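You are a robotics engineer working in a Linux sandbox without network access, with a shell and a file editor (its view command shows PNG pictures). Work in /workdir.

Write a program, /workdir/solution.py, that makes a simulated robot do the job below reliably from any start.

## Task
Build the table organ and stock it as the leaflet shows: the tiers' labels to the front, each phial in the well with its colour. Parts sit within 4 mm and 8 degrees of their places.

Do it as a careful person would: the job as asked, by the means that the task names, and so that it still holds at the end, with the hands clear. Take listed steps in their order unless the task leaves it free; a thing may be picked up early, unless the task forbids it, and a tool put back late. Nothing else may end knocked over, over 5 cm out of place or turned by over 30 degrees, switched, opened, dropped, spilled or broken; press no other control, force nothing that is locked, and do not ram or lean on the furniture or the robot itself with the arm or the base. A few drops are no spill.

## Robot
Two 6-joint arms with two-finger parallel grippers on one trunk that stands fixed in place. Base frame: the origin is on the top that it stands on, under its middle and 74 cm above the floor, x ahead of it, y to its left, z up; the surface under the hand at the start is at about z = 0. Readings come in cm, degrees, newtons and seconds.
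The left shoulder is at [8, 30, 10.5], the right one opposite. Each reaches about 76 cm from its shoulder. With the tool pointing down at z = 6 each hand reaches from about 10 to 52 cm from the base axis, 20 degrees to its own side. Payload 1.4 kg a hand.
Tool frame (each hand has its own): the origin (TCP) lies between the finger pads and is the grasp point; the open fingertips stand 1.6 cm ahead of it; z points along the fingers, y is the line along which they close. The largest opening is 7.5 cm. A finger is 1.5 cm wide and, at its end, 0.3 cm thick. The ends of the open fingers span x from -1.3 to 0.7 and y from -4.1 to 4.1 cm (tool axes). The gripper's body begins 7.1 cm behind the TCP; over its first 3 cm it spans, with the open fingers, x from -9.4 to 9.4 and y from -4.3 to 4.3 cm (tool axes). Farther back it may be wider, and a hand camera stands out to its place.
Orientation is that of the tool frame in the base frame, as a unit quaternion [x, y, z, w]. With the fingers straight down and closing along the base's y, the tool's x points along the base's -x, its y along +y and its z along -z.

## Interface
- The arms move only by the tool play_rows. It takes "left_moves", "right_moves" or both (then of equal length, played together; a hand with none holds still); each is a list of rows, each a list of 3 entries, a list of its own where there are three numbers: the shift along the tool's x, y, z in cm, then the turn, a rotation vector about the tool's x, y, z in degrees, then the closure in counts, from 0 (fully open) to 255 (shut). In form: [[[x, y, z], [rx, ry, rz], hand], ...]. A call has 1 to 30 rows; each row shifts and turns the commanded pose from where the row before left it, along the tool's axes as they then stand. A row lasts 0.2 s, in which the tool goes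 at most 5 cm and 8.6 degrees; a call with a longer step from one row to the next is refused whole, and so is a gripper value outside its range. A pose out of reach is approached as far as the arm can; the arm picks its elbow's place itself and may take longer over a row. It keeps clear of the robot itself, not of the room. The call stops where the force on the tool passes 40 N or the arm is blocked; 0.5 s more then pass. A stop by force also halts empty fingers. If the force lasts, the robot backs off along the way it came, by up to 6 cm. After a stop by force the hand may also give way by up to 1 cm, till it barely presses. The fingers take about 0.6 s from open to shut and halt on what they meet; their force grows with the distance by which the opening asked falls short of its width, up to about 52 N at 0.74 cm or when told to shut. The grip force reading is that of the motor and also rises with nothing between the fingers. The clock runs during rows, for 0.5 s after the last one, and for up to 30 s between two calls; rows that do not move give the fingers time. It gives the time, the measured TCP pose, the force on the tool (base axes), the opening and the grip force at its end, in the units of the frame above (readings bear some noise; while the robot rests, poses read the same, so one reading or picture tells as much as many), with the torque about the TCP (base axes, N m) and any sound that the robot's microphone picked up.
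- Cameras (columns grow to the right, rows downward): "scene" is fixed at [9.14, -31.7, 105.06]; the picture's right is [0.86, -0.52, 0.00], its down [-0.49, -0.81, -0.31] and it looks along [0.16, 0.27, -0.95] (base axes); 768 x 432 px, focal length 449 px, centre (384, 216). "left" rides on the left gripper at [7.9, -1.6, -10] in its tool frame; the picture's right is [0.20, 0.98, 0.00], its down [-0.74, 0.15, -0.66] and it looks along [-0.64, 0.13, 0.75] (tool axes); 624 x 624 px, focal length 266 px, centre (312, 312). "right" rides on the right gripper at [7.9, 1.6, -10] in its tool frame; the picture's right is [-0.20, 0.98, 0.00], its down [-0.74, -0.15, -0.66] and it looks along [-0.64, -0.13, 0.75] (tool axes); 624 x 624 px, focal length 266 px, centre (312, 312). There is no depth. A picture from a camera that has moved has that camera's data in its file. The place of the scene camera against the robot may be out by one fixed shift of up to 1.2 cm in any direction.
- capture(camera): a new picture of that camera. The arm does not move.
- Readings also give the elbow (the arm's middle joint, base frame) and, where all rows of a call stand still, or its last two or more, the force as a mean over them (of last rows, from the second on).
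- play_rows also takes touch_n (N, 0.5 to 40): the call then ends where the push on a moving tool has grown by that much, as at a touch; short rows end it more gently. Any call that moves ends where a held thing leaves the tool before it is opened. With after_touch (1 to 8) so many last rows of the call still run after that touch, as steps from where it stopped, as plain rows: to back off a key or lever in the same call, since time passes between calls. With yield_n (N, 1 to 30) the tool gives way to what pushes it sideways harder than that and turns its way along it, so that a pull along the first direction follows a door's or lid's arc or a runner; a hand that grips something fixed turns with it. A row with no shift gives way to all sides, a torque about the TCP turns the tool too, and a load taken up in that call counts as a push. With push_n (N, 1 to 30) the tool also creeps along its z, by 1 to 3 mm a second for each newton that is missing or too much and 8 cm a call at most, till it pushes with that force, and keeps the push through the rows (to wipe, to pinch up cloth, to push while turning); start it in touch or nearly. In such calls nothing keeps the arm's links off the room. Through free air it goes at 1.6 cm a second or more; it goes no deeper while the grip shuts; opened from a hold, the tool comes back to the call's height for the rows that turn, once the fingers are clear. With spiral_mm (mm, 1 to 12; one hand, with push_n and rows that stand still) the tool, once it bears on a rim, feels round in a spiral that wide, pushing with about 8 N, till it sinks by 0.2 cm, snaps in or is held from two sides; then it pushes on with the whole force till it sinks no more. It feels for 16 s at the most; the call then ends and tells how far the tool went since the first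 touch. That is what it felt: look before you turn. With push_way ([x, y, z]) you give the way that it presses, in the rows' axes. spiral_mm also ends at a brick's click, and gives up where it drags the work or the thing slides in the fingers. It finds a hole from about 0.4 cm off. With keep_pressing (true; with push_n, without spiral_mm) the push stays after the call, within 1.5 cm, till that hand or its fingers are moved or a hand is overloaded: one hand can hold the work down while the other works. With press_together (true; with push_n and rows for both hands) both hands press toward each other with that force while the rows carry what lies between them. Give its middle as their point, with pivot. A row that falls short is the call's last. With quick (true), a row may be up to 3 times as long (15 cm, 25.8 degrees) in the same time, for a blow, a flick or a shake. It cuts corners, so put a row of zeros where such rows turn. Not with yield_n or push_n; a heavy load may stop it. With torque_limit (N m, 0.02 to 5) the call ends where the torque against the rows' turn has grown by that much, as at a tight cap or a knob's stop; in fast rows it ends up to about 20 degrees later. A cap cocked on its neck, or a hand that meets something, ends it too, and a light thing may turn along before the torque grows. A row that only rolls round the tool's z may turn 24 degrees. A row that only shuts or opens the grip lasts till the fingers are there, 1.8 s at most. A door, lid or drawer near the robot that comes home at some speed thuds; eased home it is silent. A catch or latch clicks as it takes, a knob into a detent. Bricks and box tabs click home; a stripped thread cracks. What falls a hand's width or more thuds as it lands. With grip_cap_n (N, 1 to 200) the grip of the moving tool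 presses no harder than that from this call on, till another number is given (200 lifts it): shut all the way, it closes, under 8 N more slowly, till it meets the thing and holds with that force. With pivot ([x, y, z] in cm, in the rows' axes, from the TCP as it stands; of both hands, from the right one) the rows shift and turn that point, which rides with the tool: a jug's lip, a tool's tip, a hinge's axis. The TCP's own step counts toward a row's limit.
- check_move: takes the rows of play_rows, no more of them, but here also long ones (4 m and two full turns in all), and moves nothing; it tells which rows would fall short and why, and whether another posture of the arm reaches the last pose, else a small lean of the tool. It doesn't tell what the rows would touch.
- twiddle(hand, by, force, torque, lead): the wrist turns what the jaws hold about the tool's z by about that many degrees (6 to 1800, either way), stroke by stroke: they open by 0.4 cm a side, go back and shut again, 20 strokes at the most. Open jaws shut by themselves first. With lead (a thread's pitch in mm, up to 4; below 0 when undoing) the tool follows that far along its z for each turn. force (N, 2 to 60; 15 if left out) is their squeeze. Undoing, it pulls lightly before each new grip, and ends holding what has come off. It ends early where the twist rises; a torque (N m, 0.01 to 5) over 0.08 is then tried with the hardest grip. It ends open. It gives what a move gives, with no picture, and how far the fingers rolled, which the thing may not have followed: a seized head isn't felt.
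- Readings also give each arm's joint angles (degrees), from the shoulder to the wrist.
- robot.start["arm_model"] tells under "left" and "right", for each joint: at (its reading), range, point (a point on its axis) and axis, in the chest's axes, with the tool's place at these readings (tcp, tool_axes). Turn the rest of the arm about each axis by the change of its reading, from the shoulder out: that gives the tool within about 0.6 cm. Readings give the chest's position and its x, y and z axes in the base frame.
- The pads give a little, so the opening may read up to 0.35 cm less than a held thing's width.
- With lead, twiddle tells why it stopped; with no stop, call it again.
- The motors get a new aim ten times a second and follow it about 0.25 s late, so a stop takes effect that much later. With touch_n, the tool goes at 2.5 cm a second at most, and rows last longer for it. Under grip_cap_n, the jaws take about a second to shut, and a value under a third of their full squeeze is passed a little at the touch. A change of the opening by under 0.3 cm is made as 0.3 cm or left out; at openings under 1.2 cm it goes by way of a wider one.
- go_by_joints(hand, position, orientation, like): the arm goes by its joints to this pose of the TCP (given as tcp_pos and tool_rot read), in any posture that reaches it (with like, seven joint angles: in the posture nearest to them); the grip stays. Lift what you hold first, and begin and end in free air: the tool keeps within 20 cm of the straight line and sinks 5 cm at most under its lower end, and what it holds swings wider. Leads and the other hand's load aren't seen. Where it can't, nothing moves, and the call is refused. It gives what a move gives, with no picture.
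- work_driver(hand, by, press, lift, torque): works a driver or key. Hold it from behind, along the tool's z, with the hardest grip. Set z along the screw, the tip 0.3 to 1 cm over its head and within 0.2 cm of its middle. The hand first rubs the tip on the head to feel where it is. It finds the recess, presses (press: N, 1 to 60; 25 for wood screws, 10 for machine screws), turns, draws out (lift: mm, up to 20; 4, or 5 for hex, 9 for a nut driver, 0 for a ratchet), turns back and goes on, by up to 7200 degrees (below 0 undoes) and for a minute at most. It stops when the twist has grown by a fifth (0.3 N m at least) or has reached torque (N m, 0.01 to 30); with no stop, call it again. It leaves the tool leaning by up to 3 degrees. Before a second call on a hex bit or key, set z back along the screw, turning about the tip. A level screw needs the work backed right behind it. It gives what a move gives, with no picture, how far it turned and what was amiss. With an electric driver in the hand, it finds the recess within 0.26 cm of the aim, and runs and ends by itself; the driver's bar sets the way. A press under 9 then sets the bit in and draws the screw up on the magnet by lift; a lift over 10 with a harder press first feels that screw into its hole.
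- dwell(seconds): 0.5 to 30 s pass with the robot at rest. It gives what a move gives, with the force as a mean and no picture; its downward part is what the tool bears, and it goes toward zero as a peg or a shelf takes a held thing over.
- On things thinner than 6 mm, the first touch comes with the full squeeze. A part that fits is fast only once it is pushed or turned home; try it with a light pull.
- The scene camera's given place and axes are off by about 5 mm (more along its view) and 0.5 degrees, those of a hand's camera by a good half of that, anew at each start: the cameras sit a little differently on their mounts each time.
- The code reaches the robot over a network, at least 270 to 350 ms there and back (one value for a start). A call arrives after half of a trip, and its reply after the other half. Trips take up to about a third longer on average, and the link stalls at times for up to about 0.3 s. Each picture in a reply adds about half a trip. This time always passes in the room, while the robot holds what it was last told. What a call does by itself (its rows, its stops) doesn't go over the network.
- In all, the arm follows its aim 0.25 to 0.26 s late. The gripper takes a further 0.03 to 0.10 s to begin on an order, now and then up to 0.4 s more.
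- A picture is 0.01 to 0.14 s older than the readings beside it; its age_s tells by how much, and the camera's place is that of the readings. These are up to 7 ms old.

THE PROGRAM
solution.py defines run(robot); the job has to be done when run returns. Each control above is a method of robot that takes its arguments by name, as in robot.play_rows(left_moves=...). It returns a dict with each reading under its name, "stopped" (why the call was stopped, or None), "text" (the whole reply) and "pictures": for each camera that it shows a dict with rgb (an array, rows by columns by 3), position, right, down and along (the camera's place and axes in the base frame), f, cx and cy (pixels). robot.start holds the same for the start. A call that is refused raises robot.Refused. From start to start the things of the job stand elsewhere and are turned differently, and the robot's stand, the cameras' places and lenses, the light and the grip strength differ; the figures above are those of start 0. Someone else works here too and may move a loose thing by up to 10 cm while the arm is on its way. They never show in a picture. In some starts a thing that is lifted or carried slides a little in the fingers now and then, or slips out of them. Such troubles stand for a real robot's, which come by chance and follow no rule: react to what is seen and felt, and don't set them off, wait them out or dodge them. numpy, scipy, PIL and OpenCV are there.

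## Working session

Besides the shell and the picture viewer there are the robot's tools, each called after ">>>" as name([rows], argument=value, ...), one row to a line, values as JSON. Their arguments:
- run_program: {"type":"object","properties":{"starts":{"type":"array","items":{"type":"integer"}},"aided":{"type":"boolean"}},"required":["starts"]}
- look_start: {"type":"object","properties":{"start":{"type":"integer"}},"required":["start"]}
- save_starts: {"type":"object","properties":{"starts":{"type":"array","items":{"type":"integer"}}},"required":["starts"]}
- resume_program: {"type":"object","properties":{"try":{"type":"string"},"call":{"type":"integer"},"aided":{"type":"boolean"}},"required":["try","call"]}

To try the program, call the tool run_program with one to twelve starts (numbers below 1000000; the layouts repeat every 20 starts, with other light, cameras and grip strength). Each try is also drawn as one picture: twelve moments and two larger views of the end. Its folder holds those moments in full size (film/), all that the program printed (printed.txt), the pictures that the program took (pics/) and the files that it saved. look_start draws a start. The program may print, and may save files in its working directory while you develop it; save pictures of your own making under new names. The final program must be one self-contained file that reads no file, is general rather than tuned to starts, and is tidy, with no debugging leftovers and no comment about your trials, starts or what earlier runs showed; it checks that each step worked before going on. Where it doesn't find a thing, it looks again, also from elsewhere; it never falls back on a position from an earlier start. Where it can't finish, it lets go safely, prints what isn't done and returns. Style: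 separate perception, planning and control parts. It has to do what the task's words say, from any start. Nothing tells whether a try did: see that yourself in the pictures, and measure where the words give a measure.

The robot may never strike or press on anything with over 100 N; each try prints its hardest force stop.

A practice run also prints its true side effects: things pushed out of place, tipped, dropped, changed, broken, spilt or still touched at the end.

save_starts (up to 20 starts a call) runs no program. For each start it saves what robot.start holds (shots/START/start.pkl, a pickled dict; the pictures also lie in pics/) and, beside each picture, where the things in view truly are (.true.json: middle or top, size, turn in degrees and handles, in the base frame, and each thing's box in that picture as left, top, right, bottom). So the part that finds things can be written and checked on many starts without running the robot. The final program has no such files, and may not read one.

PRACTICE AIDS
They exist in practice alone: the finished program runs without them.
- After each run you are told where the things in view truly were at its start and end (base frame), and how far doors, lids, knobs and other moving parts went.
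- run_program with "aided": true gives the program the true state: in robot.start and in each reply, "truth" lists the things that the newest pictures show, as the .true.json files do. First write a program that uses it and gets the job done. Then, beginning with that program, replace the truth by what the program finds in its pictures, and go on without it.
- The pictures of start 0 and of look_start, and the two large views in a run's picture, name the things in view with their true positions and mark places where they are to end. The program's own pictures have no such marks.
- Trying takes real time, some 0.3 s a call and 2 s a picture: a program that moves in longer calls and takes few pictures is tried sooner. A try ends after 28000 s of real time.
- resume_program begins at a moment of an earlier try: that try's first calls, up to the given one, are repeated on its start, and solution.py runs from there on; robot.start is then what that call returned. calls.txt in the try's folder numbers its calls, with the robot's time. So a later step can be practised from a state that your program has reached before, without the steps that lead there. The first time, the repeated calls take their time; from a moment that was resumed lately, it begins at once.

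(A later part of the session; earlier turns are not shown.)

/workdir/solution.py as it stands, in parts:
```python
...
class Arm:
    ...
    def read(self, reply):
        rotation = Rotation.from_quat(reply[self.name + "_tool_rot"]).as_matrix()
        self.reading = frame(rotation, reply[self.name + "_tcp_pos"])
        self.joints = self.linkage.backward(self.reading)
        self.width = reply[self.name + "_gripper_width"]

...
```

View /workdir/v/a.png

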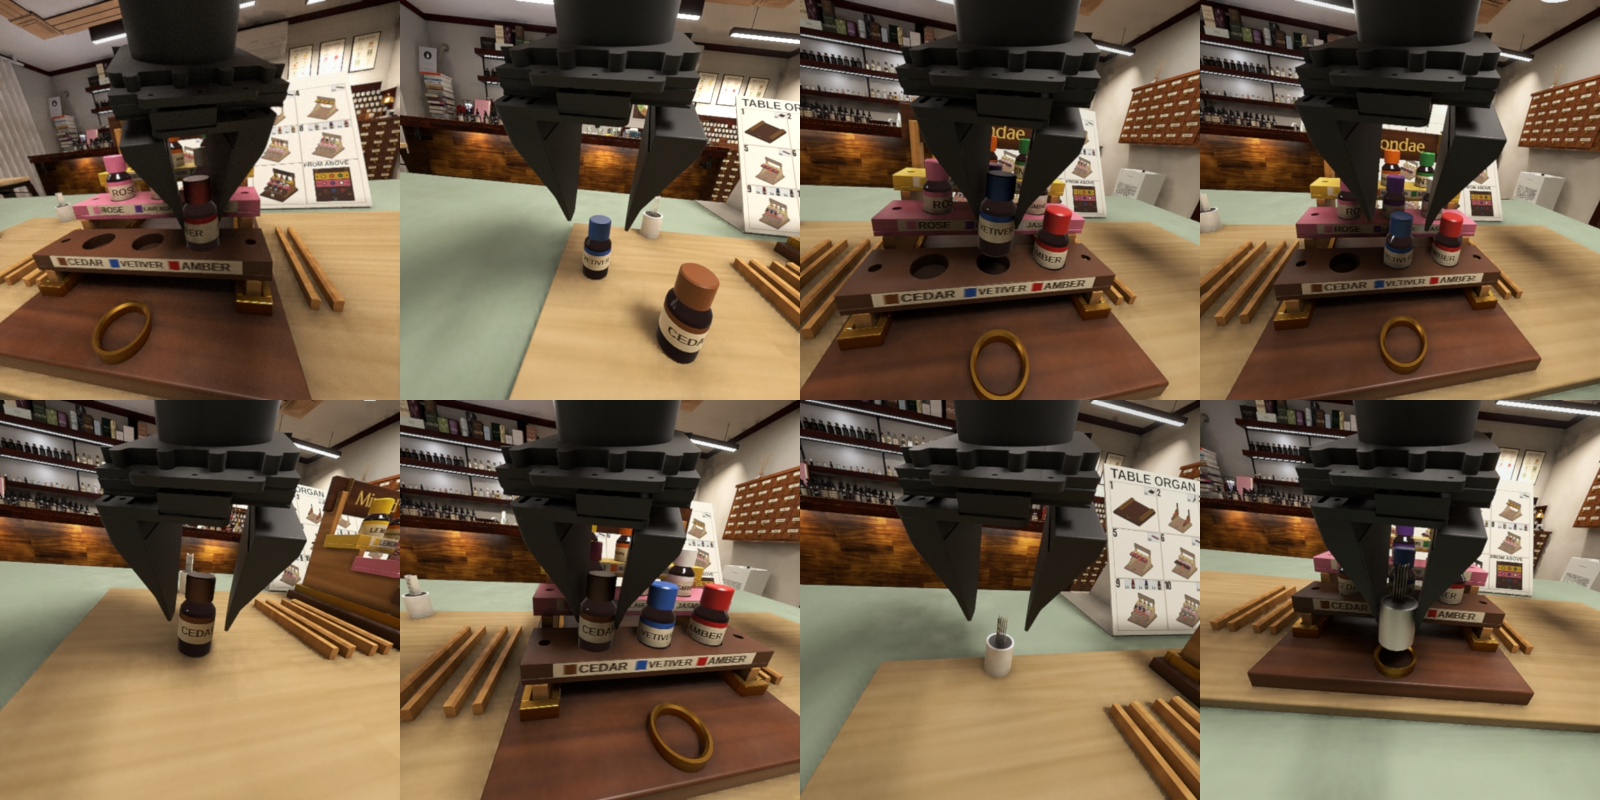

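```bash
cd /workdir && cp solution.py final_045.py && python - <<'E'
import ast,re,collections
src=open('solution.py').read()
t=ast.parse(src)
names=collections.Counter(re.findall(r'[A-Za-z_][A-Za-z_0-9]*',src))
for n in ast.walk(t):
    if isinstance(n,(ast.FunctionDef,ast.ClassDef)) and names[n.name]<2 and not n.name.startswith('__'): print('unused def',n.name,n.lineno)
    if isinstance(n,ast.Assign):
        for tg in n.targets:
            for x in ast.walk(tg):
                if isinstance(x,ast.Name) and names[x.id]<2: print('unused var',x.id,n.lineno)
                if isinstance(x,ast.Attribute) and names[x.attr]<2: print('unused attr',x.attr,n.lineno)
    if isinstance(n,(ast.Import,ast.ImportFrom)):
        for a in n.names:
            if names[a.asname or a.name]<2: print('unused import',a.name)
for f in ast.walk(t):
    if isinstance(f,ast.FunctionDef):
        st=collections.Counter();ld=collections.Counter()
        for x in ast.walk(f):
            if isinstance(x,ast.Name): (st if isinstance(x.ctx,ast.Store) else ld)[x.id]+=1
        for k in st:
            if not ld[k] and k!='_': print('local never read',f.name,k,f.lineno)
        for a in f.args.args:
            if a.arg!='self' and not ld[a.arg]: print('arg unused',f.name,a.arg,f.lineno)
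E
sed -n 1,620p solution.py
```

```text
local never read sort_phials row 1227
"""Builds the table organ and stocks it as the leaflet shows.

The hand cameras find the parts by their edges and colours. One Kalman filter tracks the
parts together with the errors of the two arms. A planner picks grips and paths that are
clear, and each part is seated by touch and looked at afterwards.
Lengths are in cm, poses are 4 x 4 matrices in the base frame.
"""
from collections import namedtuple
from contextlib import suppress
from functools import cached_property, lru_cache, partial
from itertools import product, zip_longest

import cv2
import numpy as np
from scipy.optimize import linear_sum_assignment
from scipy.spatial.transform import Rotation

RANDOM = np.random.default_rng(1)

# ======================================================================================
# Geometry
# ======================================================================================

X, Y, Z = 0, 1, 2
POINT_DOWN = np.diag([-1.0, 1.0, -1.0, 1.0])


def shift(x=0.0, y=0.0, z=0.0):
    """Translation; like all helpers here, it takes arrays as well."""
    offset = np.stack(np.broadcast_arrays(x, y, z), -1)
    pose = np.tile(np.eye(4), offset.shape[:-1] + (1, 1))
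    pose[..., :3, 3] = offset
    return pose


def turn(axis, degrees):
    angle = np.radians(degrees)
    i, j = (axis + 1) % 3, (axis + 2) % 3
    pose = np.tile(np.eye(4), np.shape(angle) + (1, 1))
    pose[..., i, i] = pose[..., j, j] = np.cos(angle)
    pose[..., j, i] = np.sin(angle)
    pose[..., i, j] = -np.sin(angle)
    return pose


def frame(rotation, position):
    pose = np.eye(4)
    pose[:3, :3] = Rotation.from_matrix(rotation).as_matrix()
    pose[:3, 3] = position
    return pose


def inverse(pose):
    back = pose.copy()
    back[..., :3, :3] = pose[..., :3, :3].swapaxes(-1, -2)
    back[..., :3, 3:] = -back[..., :3, :3] @ pose[..., :3, 3:]
    return back


def carry(pose, points):
    return points @ pose[..., :3, :3].swapaxes(-1, -2) + pose[..., None, :3, 3]


def nudge(pose, twist):
    """Shifts a pose and turns it about its own origin; the twist is in the outer axes."""
    twist = np.asarray(twist, float)
    rotation = Rotation.from_rotvec(twist[..., 3:].reshape(-1, 3)).as_matrix()
    rotation = rotation.reshape(twist.shape[:-1] + (3, 3)) @ pose[..., :3, :3]
    moved = np.tile(np.eye(4), rotation.shape[:-2] + (1, 1))
    moved[..., :3, :3] = rotation
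    moved[..., :3, 3] = pose[..., :3, 3] + twist[..., :3]
    return moved


def twist_between(start, end):
    rotation = end[..., :3, :3] @ start[..., :3, :3].swapaxes(-1, -2)
    angle = Rotation.from_matrix(rotation.reshape(-1, 3, 3)).as_rotvec()
    offset = end[..., :3, 3] - start[..., :3, 3]
    return np.concatenate([offset, angle.reshape(offset.shape)], -1)


def straight(start, end, step):
    """Poses along the straight way from start to end, at most so many cm and a few degrees apart."""
    twist = twist_between(start, end)
    count = 1 + int(max(length(twist[:3]) / step, length(twist[3:]) / min(step / 6, 0.07)))
    return nudge(start, np.arange(1, count + 1)[:, None] / count * twist)


def spread(cm, degrees):
    """Six standard deviations of a twist."""
    return np.r_[np.broadcast_to(cm, 3), np.radians(np.broadcast_to(degrees, 3))]


def length(vectors):
    return np.linalg.norm(vectors, axis=-1)


def unit(vectors):
    return vectors / (length(vectors)[..., None] + 1e-12)


def tool_pose(point, heading, tilt):
    """The fingers point down at the point, leaning by tilt toward the heading."""
    return shift(*point) @ turn(Z, heading) @ turn(Y, -np.asarray(tilt)) @ POINT_DOWN


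# ======================================================================================
# Models of the kit and of the robot
# ======================================================================================

# The tool's pose on the part, the part's width there, the opening to come in with, a cost,
# the way (tool axes) along which the open hand leaves, and whether it is steady enough for seating the part.
Grip = namedtuple("Grip", "pose width opening cost away steady", defaults=[(0, 0, -5.5), True])


STEP = 0.15     # between the samples on an edge

# Brightness, red over green and blue over green, all as logarithms.
PAINTS = {"wood": (4.75, 0.33, -0.48), "dark wood": (4.5, 0.35, -0.27), "black": (4.0, 0.17, -0.12),
          "white": (5.4, 0.07, -0.11), "yellow": (5.05, 0.17, -0.87), "orange": (4.95, 0.52, -0.6),
          "green": (4.7, -0.4, -0.54), "pink": (5.15, 0.44, 0.03), "purple": (4.85, 0.35, 0.4),
          "brown": (4.6, 0.36, -0.3), "blue": (4.8, -0.22, 0.32), "red": (4.65, 0.9, -0.17)}


class Shape:
    """A part in its own frame: origin at the middle of its foot, front toward -x."""

    def __init__(self, name):
        self.name = name
        self.points = np.zeros((0, 3))      # samples on the edges
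        self.tangents = np.zeros((0, 3))
        self.outlines = np.zeros((0, 4))    # samples on round sides: axis point, +-radius
        self.boxes = np.zeros((0, 2, 3))    # solids: low and high corner
        self.drums = np.zeros((0, 5))       # solids: x, y, radius, bottom, top
        self.spots = np.zeros((0, 3))       # points on the faces, with their paints
        self.paints = []
        self.grips = []
        self.twins = np.eye(4)[None]        # turns that leave the part as it was
        self.rests = [np.eye(4)]            # the ways it can lie on a level top, upright first
        self.stopovers = []                 # ways to set it down while it is being righted
        self.racks = []                     # where the board has a rack for it
        self.keys = np.zeros((1, 3))        # the points that have to meet its seat
        self.way_in = shift(z=[0.35, -0.5])  # poses from the rim of its seat; the first is in free air
        self.ledge = 0                      # how far over its seat a wider piece of it has to pass the rim
        self.round = False
        self.delicate = False               # its seat gives way: no pushing, and the other hand watches
        self.squeeze = 200
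        self.faint = 0                      # the share of its edges that may be lost against a pale top

    def add_edge(self, points, tangents):
        self.points = np.vstack([self.points, points])
        self.tangents = np.vstack([self.tangents, np.broadcast_to(tangents, points.shape)])

    def line(self, start, end):
        start, way = np.array(start, float), np.subtract(end, start)
        count = max(2, round(length(way) / STEP))
        self.add_edge(start + (np.arange(count)[:, None] + 0.5) / count * way, unit(way))

    def loop(self, corners):
        for start, end in zip(corners, corners[1:] + corners[:1]):
            self.line(start, end)

    def rectangle(self, xs, ys, z):
        self.loop([(xs[i], ys[j], z) for i, j in ((0, 0), (1, 0), (1, 1), (0, 1))])

    def circle(self, x, y, z, radius):
        angle = np.linspace(0, 2 * np.pi, round(2 * np.pi * radius / STEP), endpoint=False)
        out = np.c_[np.cos(angle), np.sin(angle), 0 * angle]
        self.add_edge([x, y, z] + radius * out, np.cross([0, 0, 1], out))

    def box(self, xs, ys, zs):
        self.boxes = np.vstack([self.boxes, np.sort(np.transpose([xs, ys, zs]), 0)[None]])

    def block(self, xs, ys, zs):
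        self.box(xs, ys, zs)
        for z in zs:
            self.rectangle(xs, ys, z)
        for x in xs:
            for y in ys:
                self.line((x, y, zs[0]), (x, y, zs[1]))

    def drum(self, x, y, radius, zs, outlined=False):
        self.drums = np.vstack([self.drums, (x, y, radius, *zs)])
        if outlined:
            heights = np.arange(zs[0] + STEP / 2, zs[1], STEP)
            self.outlines = np.vstack([self.outlines, [(x, y, z, way * radius)
                                                       for way in (-1, 1) for z in heights]])

    def paint(self, name, xs, ys, zs):
        spots = np.stack(np.meshgrid(xs, ys, zs), -1).reshape(-1, 3)
        self.spots = np.vstack([self.spots, spots])
        self.paints += [name] * len(spots)

    def paint_round(self, name, radius, zs):
        for angle in np.arange(12) * np.pi / 6:
            self.paint(name, radius * np.cos(angle), radius * np.sin(angle), zs)

    def finish(self, *lying, stopovers=()):
        reach = self.drums[:, 2:3]
        corners = np.vstack([self.boxes.reshape(-1, 3), self.points,
                             np.c_[self.drums[:, :2] - reach, self.drums[:, 3]],
                             np.c_[self.drums[:, :2] + reach, self.drums[:, 4]]])
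        limits = np.transpose([corners.min(0), corners.max(0)])
        self.corners = np.stack(np.meshgrid(*limits), -1).reshape(-1, 3)
        self.middle = limits.mean(1)
        self.radius = length(self.corners - self.middle).max()
        inner = RANDOM.uniform(*limits.T, (3000, 3))
        self.centre = np.average(inner, 0, (self.distance(inner) < 0) + 1e-9)
        self.core = inner[(self.distance(inner) < -0.3) & (inner[:, Z] > 1.5 * self.round)][:30]   # never in a well
        self.rests += [self.grounded(attitude) for attitude in lying]
        self.stopovers += [self.grounded(attitude) for attitude in stopovers]
        return self

    def grounded(self, poses):
        """The poses, raised or lowered till the part just touches z = 0."""
        return shift(z=-carry(poses, self.corners)[..., Z].min(-1)) @ poses

    def edges_from(self, eye):
        """Edge samples and their tangents, with the outlines as seen from the eye."""
        toward, radius = eye[:2] - self.outlines[:, :2], self.outlines[:, 3:]
        sine = np.minimum(abs(radius) / length(toward)[:, None], 1)
        toward = unit(toward)
        rim = self.outlines[:, :3].copy()
        rim[:, :2] += abs(radius) * sine * toward
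        rim[:, :2] += radius * np.sqrt(1 - sine ** 2) * toward[:, ::-1] * [1, -1]
        return (np.vstack([self.points, rim]),
                np.vstack([self.tangents, np.tile([0, 0, 1.0], (len(rim), 1))]))

    def hides(self, eye, points, skin=0.04):
        """Which of the points lie behind this part as seen from the eye."""
        ray = points - eye
        end = 1 - 0.1 / length(ray)[:, None]
        with np.errstate(all="ignore"):
            low = (self.boxes[:, 0] + skin - eye) / ray[:, None]
            high = (self.boxes[:, 1] - skin - eye) / ray[:, None]
            enter, leave = np.minimum(low, high).max(2), np.maximum(low, high).min(2)
            hidden = ((enter < leave) & (enter < end) & (leave > 0)).any(1)
            offset = eye[:2] - self.drums[:, :2]
            a, b = (ray[:, :2] ** 2).sum(1)[:, None], ray[:, :2] @ offset.T
            root = np.sqrt(b * b - a * ((offset ** 2).sum(1) - (self.drums[:, 2] - skin) ** 2))
            low = (self.drums[:, 3] + skin - eye[2]) / ray[:, 2:]
            high = (self.drums[:, 4] - skin - eye[2]) / ray[:, 2:]
            enter = np.maximum((-b - root) / a, np.minimum(low, high))
            leave = np.minimum((-b + root) / a, np.maximum(low, high))
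            return hidden | ((enter < leave) & (enter < end) & (leave > 0)).any(1)

    def distance(self, points):
        """Signed distance of the points from the solids."""
        x, y, z = np.ascontiguousarray(points.T)
        nearest = np.full(len(points), np.inf)
        outside = [[np.maximum(lo - v, v - hi) for v, lo, hi in zip((x, y, z), *box)]
                   for box in self.boxes]
        outside += [[np.hypot(x - cx, y - cy) - radius, np.maximum(bottom - z, z - top)]
                    for cx, cy, radius, bottom, top in self.drums]
        for parts in outside:
            away = np.sqrt(sum(np.maximum(part, 0) ** 2 for part in parts))
            nearest = np.minimum(nearest, away + np.minimum(np.maximum.reduce(parts), 0))
        return nearest

    @cached_property
    def hull(self):
        """Balls that stand for the part while it is carried."""
        axes = [np.linspace(lo, hi, int((hi - lo) / 1.5) + 2)
                for lo, hi in zip(self.corners.min(0), self.corners.max(0))]
        inner = np.stack(np.meshgrid(*axes), -1).reshape(-1, 3)
        points = np.vstack([inner[self.distance(inner) < 0.05], self.points[::12]])
        return np.c_[points, np.zeros(len(points))]


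BOARD_TOP = 1.2
PLINTH_TOP = 1.59
CHANNEL_X, CHANNEL_Y, CHANNEL_TOP = 2.0, 8.8, 2.76
RING_X, RING_TOP = -9.19, 2.39
STEPS = ((-8.48, 2.38), (-3.57, 4.96), (1.44, 7.57))     # front edge and height
PIN_XS, PIN_HEIGHT = (-6.2, -1.19, 3.82), 1.43
POST_X, POST_TOP, FORK_X, FORK_BOTTOM, SLOT = 6.34, 14.98, 7.41, 12.52, 0.87
COLLAR_BOTTOM = 1.42
TIER_TOP, WELL_FLOOR, WELL_YS = 1.67, 0.5, (5.0, 0.0, -5.0)
RACK_X, SIDE_RACK_YS, CREST_RACK_Y = 1.0, (14.5, 19.0), -14.5
LEAFLET_LEAN = 29.2
FOOT = 0.03     # a part's rounded bottom edge shows this far up


def board_shape():
    """The work board with its racks, in the frame of the plinth that stands on it."""
    shape = Shape("board")
    shape.rectangle((-12.48, 14.31), (-40.9, 40.9), FOOT)
    shape.box((-12.48, 14.31), (-40.9, 40.9), (-BOARD_TOP, 0))
    for y, gap in zip((*SIDE_RACK_YS, CREST_RACK_Y), (0.74, 0.74, 0.62)):
        for way in (-1, 1):
            ys = (y + way * gap, y + way * (gap + 0.51))
            shape.box((RACK_X - 6, RACK_X + 6), ys, (0, 1.2))
            shape.rectangle((RACK_X - 6, RACK_X + 6), ys, 1.2)
    return shape.finish()


def plinth_shape():
    shape = Shape("plinth")
    shape.block((-11.43, 11.35), (-10.95, 10.95), (FOOT, PLINTH_TOP))
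    ends, inner = (CHANNEL_X - 9.1, CHANNEL_X + 9.1), (CHANNEL_X - 8.54, CHANNEL_X + 8.54)
    for y in (-CHANNEL_Y, CHANNEL_Y):
        for z in (PLINTH_TOP, CHANNEL_TOP):
            shape.rectangle(ends, (y - 1.24, y + 1.24), z)
        for way in (-1, 1):
            shape.line((inner[0], y + way * 0.54, 2.58), (inner[1], y + way * 0.54, 2.58))
            shape.box(ends, (y + way * 0.54, y + way * 1.24), (PLINTH_TOP, 2.58))
            shape.box(ends, (y + way * 0.9, y + way * 1.24), (PLINTH_TOP, CHANNEL_TOP))
        for xs in zip(ends, inner):
            shape.line((xs[1], y - 0.54, 2.72), (xs[1], y + 0.54, 2.72))
            shape.box(xs, (y - 1.24, y + 1.24), (PLINTH_TOP, CHANNEL_TOP))
    for z, radius in ((RING_TOP, 1.56), (RING_TOP, 1.72), (PLINTH_TOP, 1.72)):
        shape.circle(RING_X, 0, z, radius)
    shape.drum(RING_X, 0, 1.71, (PLINTH_TOP, RING_TOP))
    shape.paint("dark wood", (-4, 0, 4, 8), (-5, 0, 5), PLINTH_TOP)
    shape.paint("dark wood", -9.3, (-9, -7, -4, 4, 7, 9), PLINTH_TOP)
    return shape.finish()


def leaflet_shape():
    """The sheet lies in the y-z plane of this frame; its stand is behind it."""
    shape = Shape("leaflet")
    shape.loop([(0, -21.1, 0), (0, 21.1, 0), (0, 21.1, 30.15), (0, -21.1, 30.15)])
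    for depth, bottom in ((1, 0), (4, 2), (9, 5), (14, 7.6)):
        shape.box((0, depth), (-21.1, 21.1), (bottom, 30.15 - 0.5 * bottom))
    shape.paint("white", -0.05, np.linspace(-19, 19, 9), (0.5, 29.7))
    shape.paint("white", -0.05, (-20.6, 20.6), np.linspace(3, 27, 6))
< truncated lines 328-343 >
...od", (x + 1.2, x + 3.6), (-0.5, 0.5), (z - 0.7, z / 2 + 0.6))
        shape.paint("wood", (x + 0.8, x + 4), 0, z)
        shape.paint("wood", x, 0, z - 0.6)
    profile += [(POST_X, POST_TOP), (slot[0], POST_TOP), (slot[0], FORK_BOTTOM),
                (slot[1], FORK_BOTTOM), (slot[1], POST_TOP), (8.48, POST_TOP), (8.48, FOOT)]
    for y in (-0.485, 0.485):
        shape.loop([(x, y, z) for x, z in profile])
    for x, z in profile:
        shape.line((x, -0.45, z), (x, 0.45, z))
    shape.box((POST_X, 8.48), (-0.485, 0.485), (0, FORK_BOTTOM))
    for xs in ((POST_X, slot[0]), (slot[1], 8.48)):
        shape.box(xs, (-0.485, 0.485), (0, POST_TOP))
    shape.paint("wood", FORK_X, (-0.5, 0.5), (3, 6, 9, 11.5))
    shape.paint("wood", POST_X, 0, (9.5, 12))
    shape.keys = np.array([(-8.5, 0, 0), (8.5, 0, 0)])
    shape.racks = [shift(RACK_X, y) @ turn(Z, way) for y in SIDE_RACK_YS for way in (0, 180)]
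    # The channel's ends have no lead-in: the heel goes in first and slides back to the wall.
    x, z, pitch = np.transpose([(-0.35, 0.35, 3), (-0.35, -0.5, 3), (0.2, -0.5, 3), (0.2, -0.5, 0)])
    shape.way_in = shift(8.5 + x, 0, z) @ turn(Y, pitch) @ shift(-8.5)
    # By the top step; by the post from the front or from behind; across the post when it lies flat.
    for x, z, heading, cost in ((2.9, 5.7, 0, 0), (3.4, 6.1, 0, 0.3), (FORK_X, 11.8, 0, 4), (FORK_X, 11.8, 180, 4)):
        for tilt in range(25 if z < 7 else 15, 61, 5):
            shape.grips.append(Grip(tool_pose((x, 0, z), heading, tilt), 0.94, 2.6, cost + abs(tilt - 35) / 20))
    for heading in (-90, 90):
        for tilt in (-45, -52, -60):
            tips = tool_pose((FORK_X, 0, 10.9), heading, tilt)
            shape.grips.append(Grip(tips @ shift(z=-1.75), 2.1, 3.8, 8, (0, 0, -3.5)))
    return shape.finish(turn(X, 90), turn(X, -90))


def crest_shape():
    shape = Shape("crest")
    shape.block((-0.363, 0.363), (-10.34, 10.34), (0.08, 4.35))
    for way in (-1, 1):
        shape.block((-0.67, 0.67), (way * 7.57, way * 8.12), (COLLAR_BOTTOM, 4.36))
    shape.paint("dark wood", (-0.38, 0.38), (-9.4, -6.8, 6.8, 9.4), (1.8, 3.2))
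    shape.paint("dark wood", (-0.38, 0.38), (-4, 0, 4), 3.9)
    shape.paint("dark wood", 0, np.linspace(-6, 6, 5), 4.3)
    shape.twins = turn(Z, np.array([0, 180]))
    shape.racks = [shift(RACK_X, CREST_RACK_Y) @ turn(Z, 90)]
    shape.delicate = True
    # Leaning forward, it dips its front edge into the forks, bears on their front prongs and slides down them.
    lean, gap, dip = np.transpose([(25, 0.6, 0), (25, 0.3, 0.52), (25, -0.3, 0.52), (25, -1.3, 0.37),
                                   (12, -1.3, 0.42), (8, -1.1, 0.8), (0, -0.3, 0.95)])
    shape.way_in = shift(-SLOT / 2) @ turn(Y, -lean) @ shift(gap + 0.363, 0, -dip)
    shape.ledge = POST_TOP - FORK_BOTTOM - COLLAR_BOTTOM
    shape.keys = np.array([(0, -CHANNEL_Y, 0), (0, CHANNEL_Y, 0)])
    for y, z, cost in ((0, 3.4, 0), (1.5, 3.3, 0.6), (-3, 3.3, 1.5)):
        for tilt in range(10, 61, 5):
            pose = tool_pose((0, y, z), 90, tilt)
            shape.grips.append(Grip(pose, 0.72, 2.6, cost + abs(tilt - 30) / 20, 3.4 * pose[Z, :3]))
    # By its top and bottom edges when it lies flat, as deep as there is room under it.
    for y, heading, tilt in product(range(-6, 7, 3), (-90, 90), (10, 25, 40)):
        for depth, cost in ((0.05, 13), (0.3, 8), (0.8, 6))[:3 if abs(y) < 6 else 1]:
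            tips = shift(depth, y, 2.2) @ turn(Y, -90) @ tool_pose((0, 0, 0), heading, tilt)
            shape.grips.append(Grip(tips @ shift(z=-1.55), 4.3, 5.8, cost + abs(y) / 2, (0, 0, -3.5)))
    return shape.finish(turn(Y, 90))


def tier_shape():
    shape = Shape("tier")
    shape.block((-2.3, 2.3), (-10, 10), (FOOT, TIER_TOP))
    for y in (-CHANNEL_Y, CHANNEL_Y):
        shape.circle(0, y, TIER_TOP, 0.4)
    for y in WELL_YS:
        shape.circle(0, y, TIER_TOP, 1.4)
    shape.paint("own", (-1.6, 0, 1.6), (-7.4, -2.5, 2.5, 7.4), TIER_TOP)
    shape.paint("own", (-1.5, 1.5), (-9.3, 9.3), (0, TIER_TOP))
    shape.paint("own", (-2.3, 2.3), (-9, 9), 0.8)
    shape.keys = np.array([(0, -CHANNEL_Y, 0), (0, CHANNEL_Y, 0)])
    # A finger in each of two wells; one in the middle well and one on the front; right across.
    for x, y, headings, width, opening, cost in (
            (0, -2.5, (0, 180), 2.1, 3.9, 0), (0, 2.5, (0, 180), 2.1, 3.9, 0),
            (-1.75, 0, (-90, 90), 0.8, 2.6, 1.5), (0, 0, (-90, 90), 4.55, 6.0, 0)):
        for heading in headings:
            for tilt in (10, 15, 20, 25, 30):
                tips = tool_pose((x, y, WELL_FLOOR + 0.42), heading, tilt)
                shape.grips.append(Grip(tips @ shift(0.05, 0, -1.55), width, opening,
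                                        cost + abs(tilt - 20) / 15, (0, 0, -3.5)))
    # After a fall, from any face; with the slanting grips it is turned over by way of standing on its end.
    places = ((6.5, -30), (6.5, -22), (6.5, 30), (6.5, 38), (6.5, 45), (2.5, 20), (-2.5, 20), (-7, 20))
    for roll, way, (y, tilt) in product((0, 90, 180, 270), (-1, 1), places):
        tips = shift(z=TIER_TOP / 2) @ turn(Y, roll) @ tool_pose((0, y * way, 0.1), -90 * way * np.sign(tilt), tilt)
        width = TIER_TOP if roll % 180 else 4.55
        shape.grips.append(Grip(tips @ shift(z=-1.55), width, width + 1.6, 8, steady=False))
    return shape.finish(turn(Y, 90), turn(Y, 180), turn(Y, 270), stopovers=[turn(X, 90), turn(X, -90)])


def round_grips(shape, heights, width):
    """Grips at each lean, from straight above to that for a piece that lies on its side."""
    shape.round, shape.squeeze = True, 35
    shape.twins = turn(Z, np.arange(0, 360, 10))
    for height, cost in heights:
        for tilt in [*range(15, 66, 5), *range(80, 131, 10), -60, -70, -80]:
            pose = tool_pose((0, 0, height), 0, tilt) @ shift(z=-0.4 if 0 < tilt < 55 else -0.75)
            shape.grips.append(Grip(pose, width, width + 1.55, cost + min(abs(tilt - 30), 40) / 20))


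def phial_shape():
    shape = Shape("phial")
    shape.drum(0, 0, 1.35, (0.13, 3.61), outlined=True)
    shape.drum(0, 0, 1.05, (4.29, 5.92), outlined=True)
    shape.drum(0, 0, 1.05, (3.4, 4.5))
    for z, radius in ((0.13, 1.35), (1.27, 1.35), (4.29, 1.05), (5.92, 1.05)):
        shape.circle(0, 0, z, radius)
    shape.paint("own", (-0.45, 0, 0.45), (-0.45, 0, 0.45), 5.95)
    shape.paint_round("own", 1.06, 5.1)
    shape.paint_round("black", 1.36, 0.65)
    round_grips(shape, ((2.9, 0), (3.2, 0.3)), 2.65)
    return shape.finish(turn(Y, 90), stopovers=[turn(Y, 90)])


def pot_shape():
    shape = Shape("pot")
    shape.drum(0, 0, 1.4, (0, 3.39), outlined=True)
    for z, radius in ((FOOT, 1.4), (3.39, 1.4), (3.39, 1.15)):
        shape.circle(0, 0, z, radius)
    shape.drum(0, 0, 0.6, (3.39, 6.1))
    shape.paint_round("white", 1.43, (0.9, 2.5))
    shape.paint_round("black", 0.88, 3.4)
    shape.paint_round("white", 0.58, (4.5, 5.5))
    shape.paint("white", (-0.2, 0.2), (-0.2, 0.2), 6.1)
    shape.paint("white", (-0.6, 0.6), (-0.6, 0.6), -0.01)
    shape.faint = 0.08
    round_grips(shape, ((2.4, 0), (2.7, 0.3)), 2.7)
    return shape.finish(turn(Y, 90), stopovers=[turn(Y, 90)])


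BOARD, PLINTH, LEAFLET = board_shape(), plinth_shape(), leaflet_shape()
SIDE, CREST, TIER, PHIAL, POT = side_shape(), crest_shape(), tier_shape(), phial_shape(), pot_shape()

# Cuts through a finger: z, near and far x, thickness (tool axes).
FINGER = ((1.55, 0.8, -0.55, 0.3), (0.8, 0.8, -1.2, 0.33), (0, 0.8, -1.8, 0.42),
          (-0.7, 0.8, -2.35, 0.55), (-1.4, 0.8, -2.9, 0.7), (-2.5, 0.7, -3.8, 1.25),
          (-3.8, 0.6, -5.5, 1.85), (-4.5, 0.6, -7.3, 2.2), (-5.1, 0.5, -9.3, 2.5), (-6.3, 0.5, -9.3, 2.5))


def hand_balls(opening, sign):
    """Balls (centre, radius) that stand for the hand; sign is -1 for the left one."""
    balls = []
    for z, near, far, thickness in FINGER:
        for x in np.linspace(near, far, round((near - far) / (1 - z / 6)) + 1):
            for y in (opening / 2, opening / 2 + thickness):
                balls += [(x, y, z, 0), (x, -y, z, 0)]
    for x in np.linspace(-8.7, -0.9, 6):
        balls += [(x, y, -7.3, 0.9) for y in np.linspace(-3.6, 3.6, 5)]
    balls += [(x, y, -9.4, 2.2) for x in (-7.6, -4.8, -2) for y in (-2.5, 0, 2.5)]
    balls += [(-4.4, 0, -17.5, 9), (8.73, 1.7 * sign, -11.2, 2.3)]
    balls += [(x, 0.2 * x * sign, -12, 1.3) for x in (2, 4, 6)]
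    return np.array(balls)


def finger_outline(opening):
    """The edges of the open fingers that the hand's camera sees."""
    shape = Shape("fingers")
    near = ((0.81, 0.1, 1.55), (0.81, 0.65, -1.36), (0.51, 2.5, -5.14), (0.51, 2.5, -6.3))
    far = ((0.81, 0, 1.55), (-0.53, 0, 1.55), (-2.19, 0, -0.5), (-3.22, 0, -2.1), (-4.34, 0, -3.7))
    for way in (-1, 1):
        for chain in (near, far):
            chain = (np.array(chain) + [0, opening / 2, 0]) * [1, way, 1]
            for start, end in zip(chain, chain[1:]):
                shape.line(start, end)
    return shape.finish()


def fixture_shape():
    """The camera pole between the arms, and the arms' feet."""
    shape = Shape("fixtures")
    shape.drum(2, 0, 5, (0, 60))
    for y in (-30, 30):
        shape.drum(6, y, 6, (0, 15))
    return shape.finish()


def hand_shape(sway):
    """The other hand, with room for it to sway."""
    shape = Shape("hand")
    shape.box((-10, 1), (-6.5, 6.5), (-7, 1.6))
    shape.box((-14 - sway, 11 + sway), (-6 - sway, 6 + sway), (-27, -7 + sway))
    return shape.finish()


FIXTURES, IDLE_HAND, BUSY_HAND = fixture_shape(), hand_shape(0), hand_shape(2.5)


class Linkage:
    """One arm's kinematics. The left arm (sign -1) is the mirror image of the right one."""

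    UPPER, FORE, BEND, WRIST = 26.4, 25.22, -13.76, 7.4
    SHOULDER, HAND = np.array([2.0, 10.5]), np.array([4.4, 0.0, 16.65])
    LOW = np.array([-110, -80, 28, -87, 12, -117])
    HIGH = np.array([110, 110, 160, 87, 168, 117])

    def __init__(self, sign):
        self.sign = sign
        self.foot = np.array([6.0, -30.0 * sign, 0.0])

    def links(self, joints):
        """Shoulder, elbow, pitch joint and wrist as (reach, height), and the last link's angle."""
        angles = np.cumsum(joints[..., 1:4], -1) + [0, self.BEND, 0]
        steps = np.stack([np.sin(np.radians(angles)), np.cos(np.radians(angles))], -1)
        steps = steps * [[self.UPPER], [self.FORE], [self.WRIST]]
        steps = np.concatenate([0 * steps[..., :1, :] + self.SHOULDER, steps], -2)
        return np.cumsum(steps, -2), angles[..., 2]

    def forward(self, joints):
        points, pitch = self.links(joints)
        return (shift(*self.foot) @ turn(Z, self.sign * joints[..., 0])
                @ shift(points[..., 3, 0], 0, points[..., 3, 1]) @ turn(Y, pitch)
                @ turn(X, self.sign * (joints[..., 4] - 90))
                @ turn(Z, self.sign * joints[..., 5]) @ shift(*self.HAND))

    def backward(self, tool):
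        """Joint angles for a tool pose; out of reach, the elbow comes out below its range."""
        wrist = tool[..., :3, 3] - tool[..., :3, :3] @ self.HAND - self.foot
        swing = np.degrees(np.arctan2(wrist[..., Y], wrist[..., X]))
        axes = turn(Z, -swing) @ tool
        pitch = np.arctan2(axes[..., 0, 2], axes[..., 2, 2]) % (2 * np.pi)
        yaw = -np.degrees(np.arcsin(np.clip(axes[..., 1, 2], -1, 1)))
        roll = np.degrees(np.arctan2(axes[..., 1, 0], axes[..., 1, 1]))
        out = length(wrist[..., :2]) - self.WRIST * np.sin(pitch) - self.SHOULDER[0]
        up = wrist[..., Z] - self.WRIST * np.cos(pitch) - self.SHOULDER[1]
        cosine = (out ** 2 + up ** 2 - self.UPPER ** 2 - self.FORE ** 2) / (2 * self.UPPER * self.FORE)
        fold = np.arccos(np.clip(cosine, -1, 1))
        lean = np.degrees(np.arctan2(out, up) - np.arctan2(
            self.FORE * np.sin(fold), self.UPPER + self.FORE * np.cos(fold)))
        elbow = np.degrees(fold) - self.BEND
        return np.stack([self.sign * swing, lean, elbow, np.degrees(pitch) - lean - elbow,
                         90 + self.sign * yaw, self.sign * roll], -1)

    def margin(self, joints):
        """Degrees left to the nearest end of a joint's useful range, or till the wrist is over the foot."""
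        reach = self.links(joints)[0][..., 3, 0]
        return np.minimum(np.minimum(joints - self.LOW, self.HIGH - joints).min(-1), 2 * (reach - 5))

    def gravity_levers(self, joints):
        """How far the hand's weight sinks per turn of each joint, in units of 30 cm a radian."""
        probes = joints[..., None, :] + np.vstack([np.zeros(6), np.eye(6)])
        height = (self.forward(probes) @ [-4, 0, -11, 1])[..., Z]
        return np.degrees(height[..., :1] - height[..., 1:]) / 30


ROWS = {"head tier": ("yellow", "orange", "green"),     # from the top down, and from left to right
        "heart tier": ("pink", "purple", "white"),
        "base tier": ("brown", "blue", "red")}
SIDE_NAMES = ("right side", "left side")
WELLS = {colour + " phial": (tier, y) for tier, row in ROWS.items() for colour, y in zip(row[::-1], WELL_YS[::-1])}
STEPS_OF_JOB = [*SIDE_NAMES, "crest", *ROWS, *WELLS, "pot"]
KIT = {"plinth": PLINTH, "board": BOARD, "leaflet": LEAFLET, **dict.fromkeys(ROWS, TIER),
       **dict.fromkeys(WELLS, PHIAL), **dict.fromkeys(SIDE_NAMES, SIDE), "crest": CREST, "pot": POT}
COLOURS = {**dict(zip(ROWS, ("yellow", "pink", "brown"))), **{name: name.split()[0] for name in WELLS}}
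CAP_TONES = np.array([PAINTS[COLOURS[name]] for name in WELLS]) * (1, 1.25, 1.25) - (0.2, 0, 0)     # out of the gloss
CARRIERS = {**dict.fromkeys((*SIDE_NAMES, "pot"), ("plinth",)), **dict.fromkeys(("crest", *ROWS), SIDE_NAMES),
            **{name: (tier,) for name, (tier, _) in WELLS.items()}}


# ======================================================================================
# Perception: what is believed about the arms and the things
# ======================================================================================

BASE, JOINTS, SAG, MOUNT, SLACK = (slice(6 * i, 6 * i + 6) for i in range(5))
STANDING = spread((0.25, 0.25, 0.02), (0.15, 0.15, 1.5))    # doubt about a thing just found on a top
TUMBLED = spread(0.25, 2.5)                                 # and about one that may lean on something
SLID = spread((0.25, 0.03, 0.25), (0.6, 3, 0.6))            # and about one that has slid between the fingers
MATCHED = 0.5       # the share of a part's edges that has to be found where they should be


class Arm:
    """One arm: its readings, and the errors by which the hand lies off them."""

    def __init__(self, name, start, slot):
        self.name = name
        self.sign = -1 if name == "left" else 1
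        self.linkage = Linkage(self.sign)
        self.slots = slice(slot, slot + 30)
        self.errors = np.zeros(30)
        self.errors[BASE] = spread((0.1, -0.15 * self.sign, -0.1), (0, -0.9, 0))
        self.errors[JOINTS] = (-0.15, 0.25, 0.35, -0.25, -1.3, 0)
        self.errors[SAG] = (0, 0.33, -0.16, 1.14, 4.4, 0.1)
```

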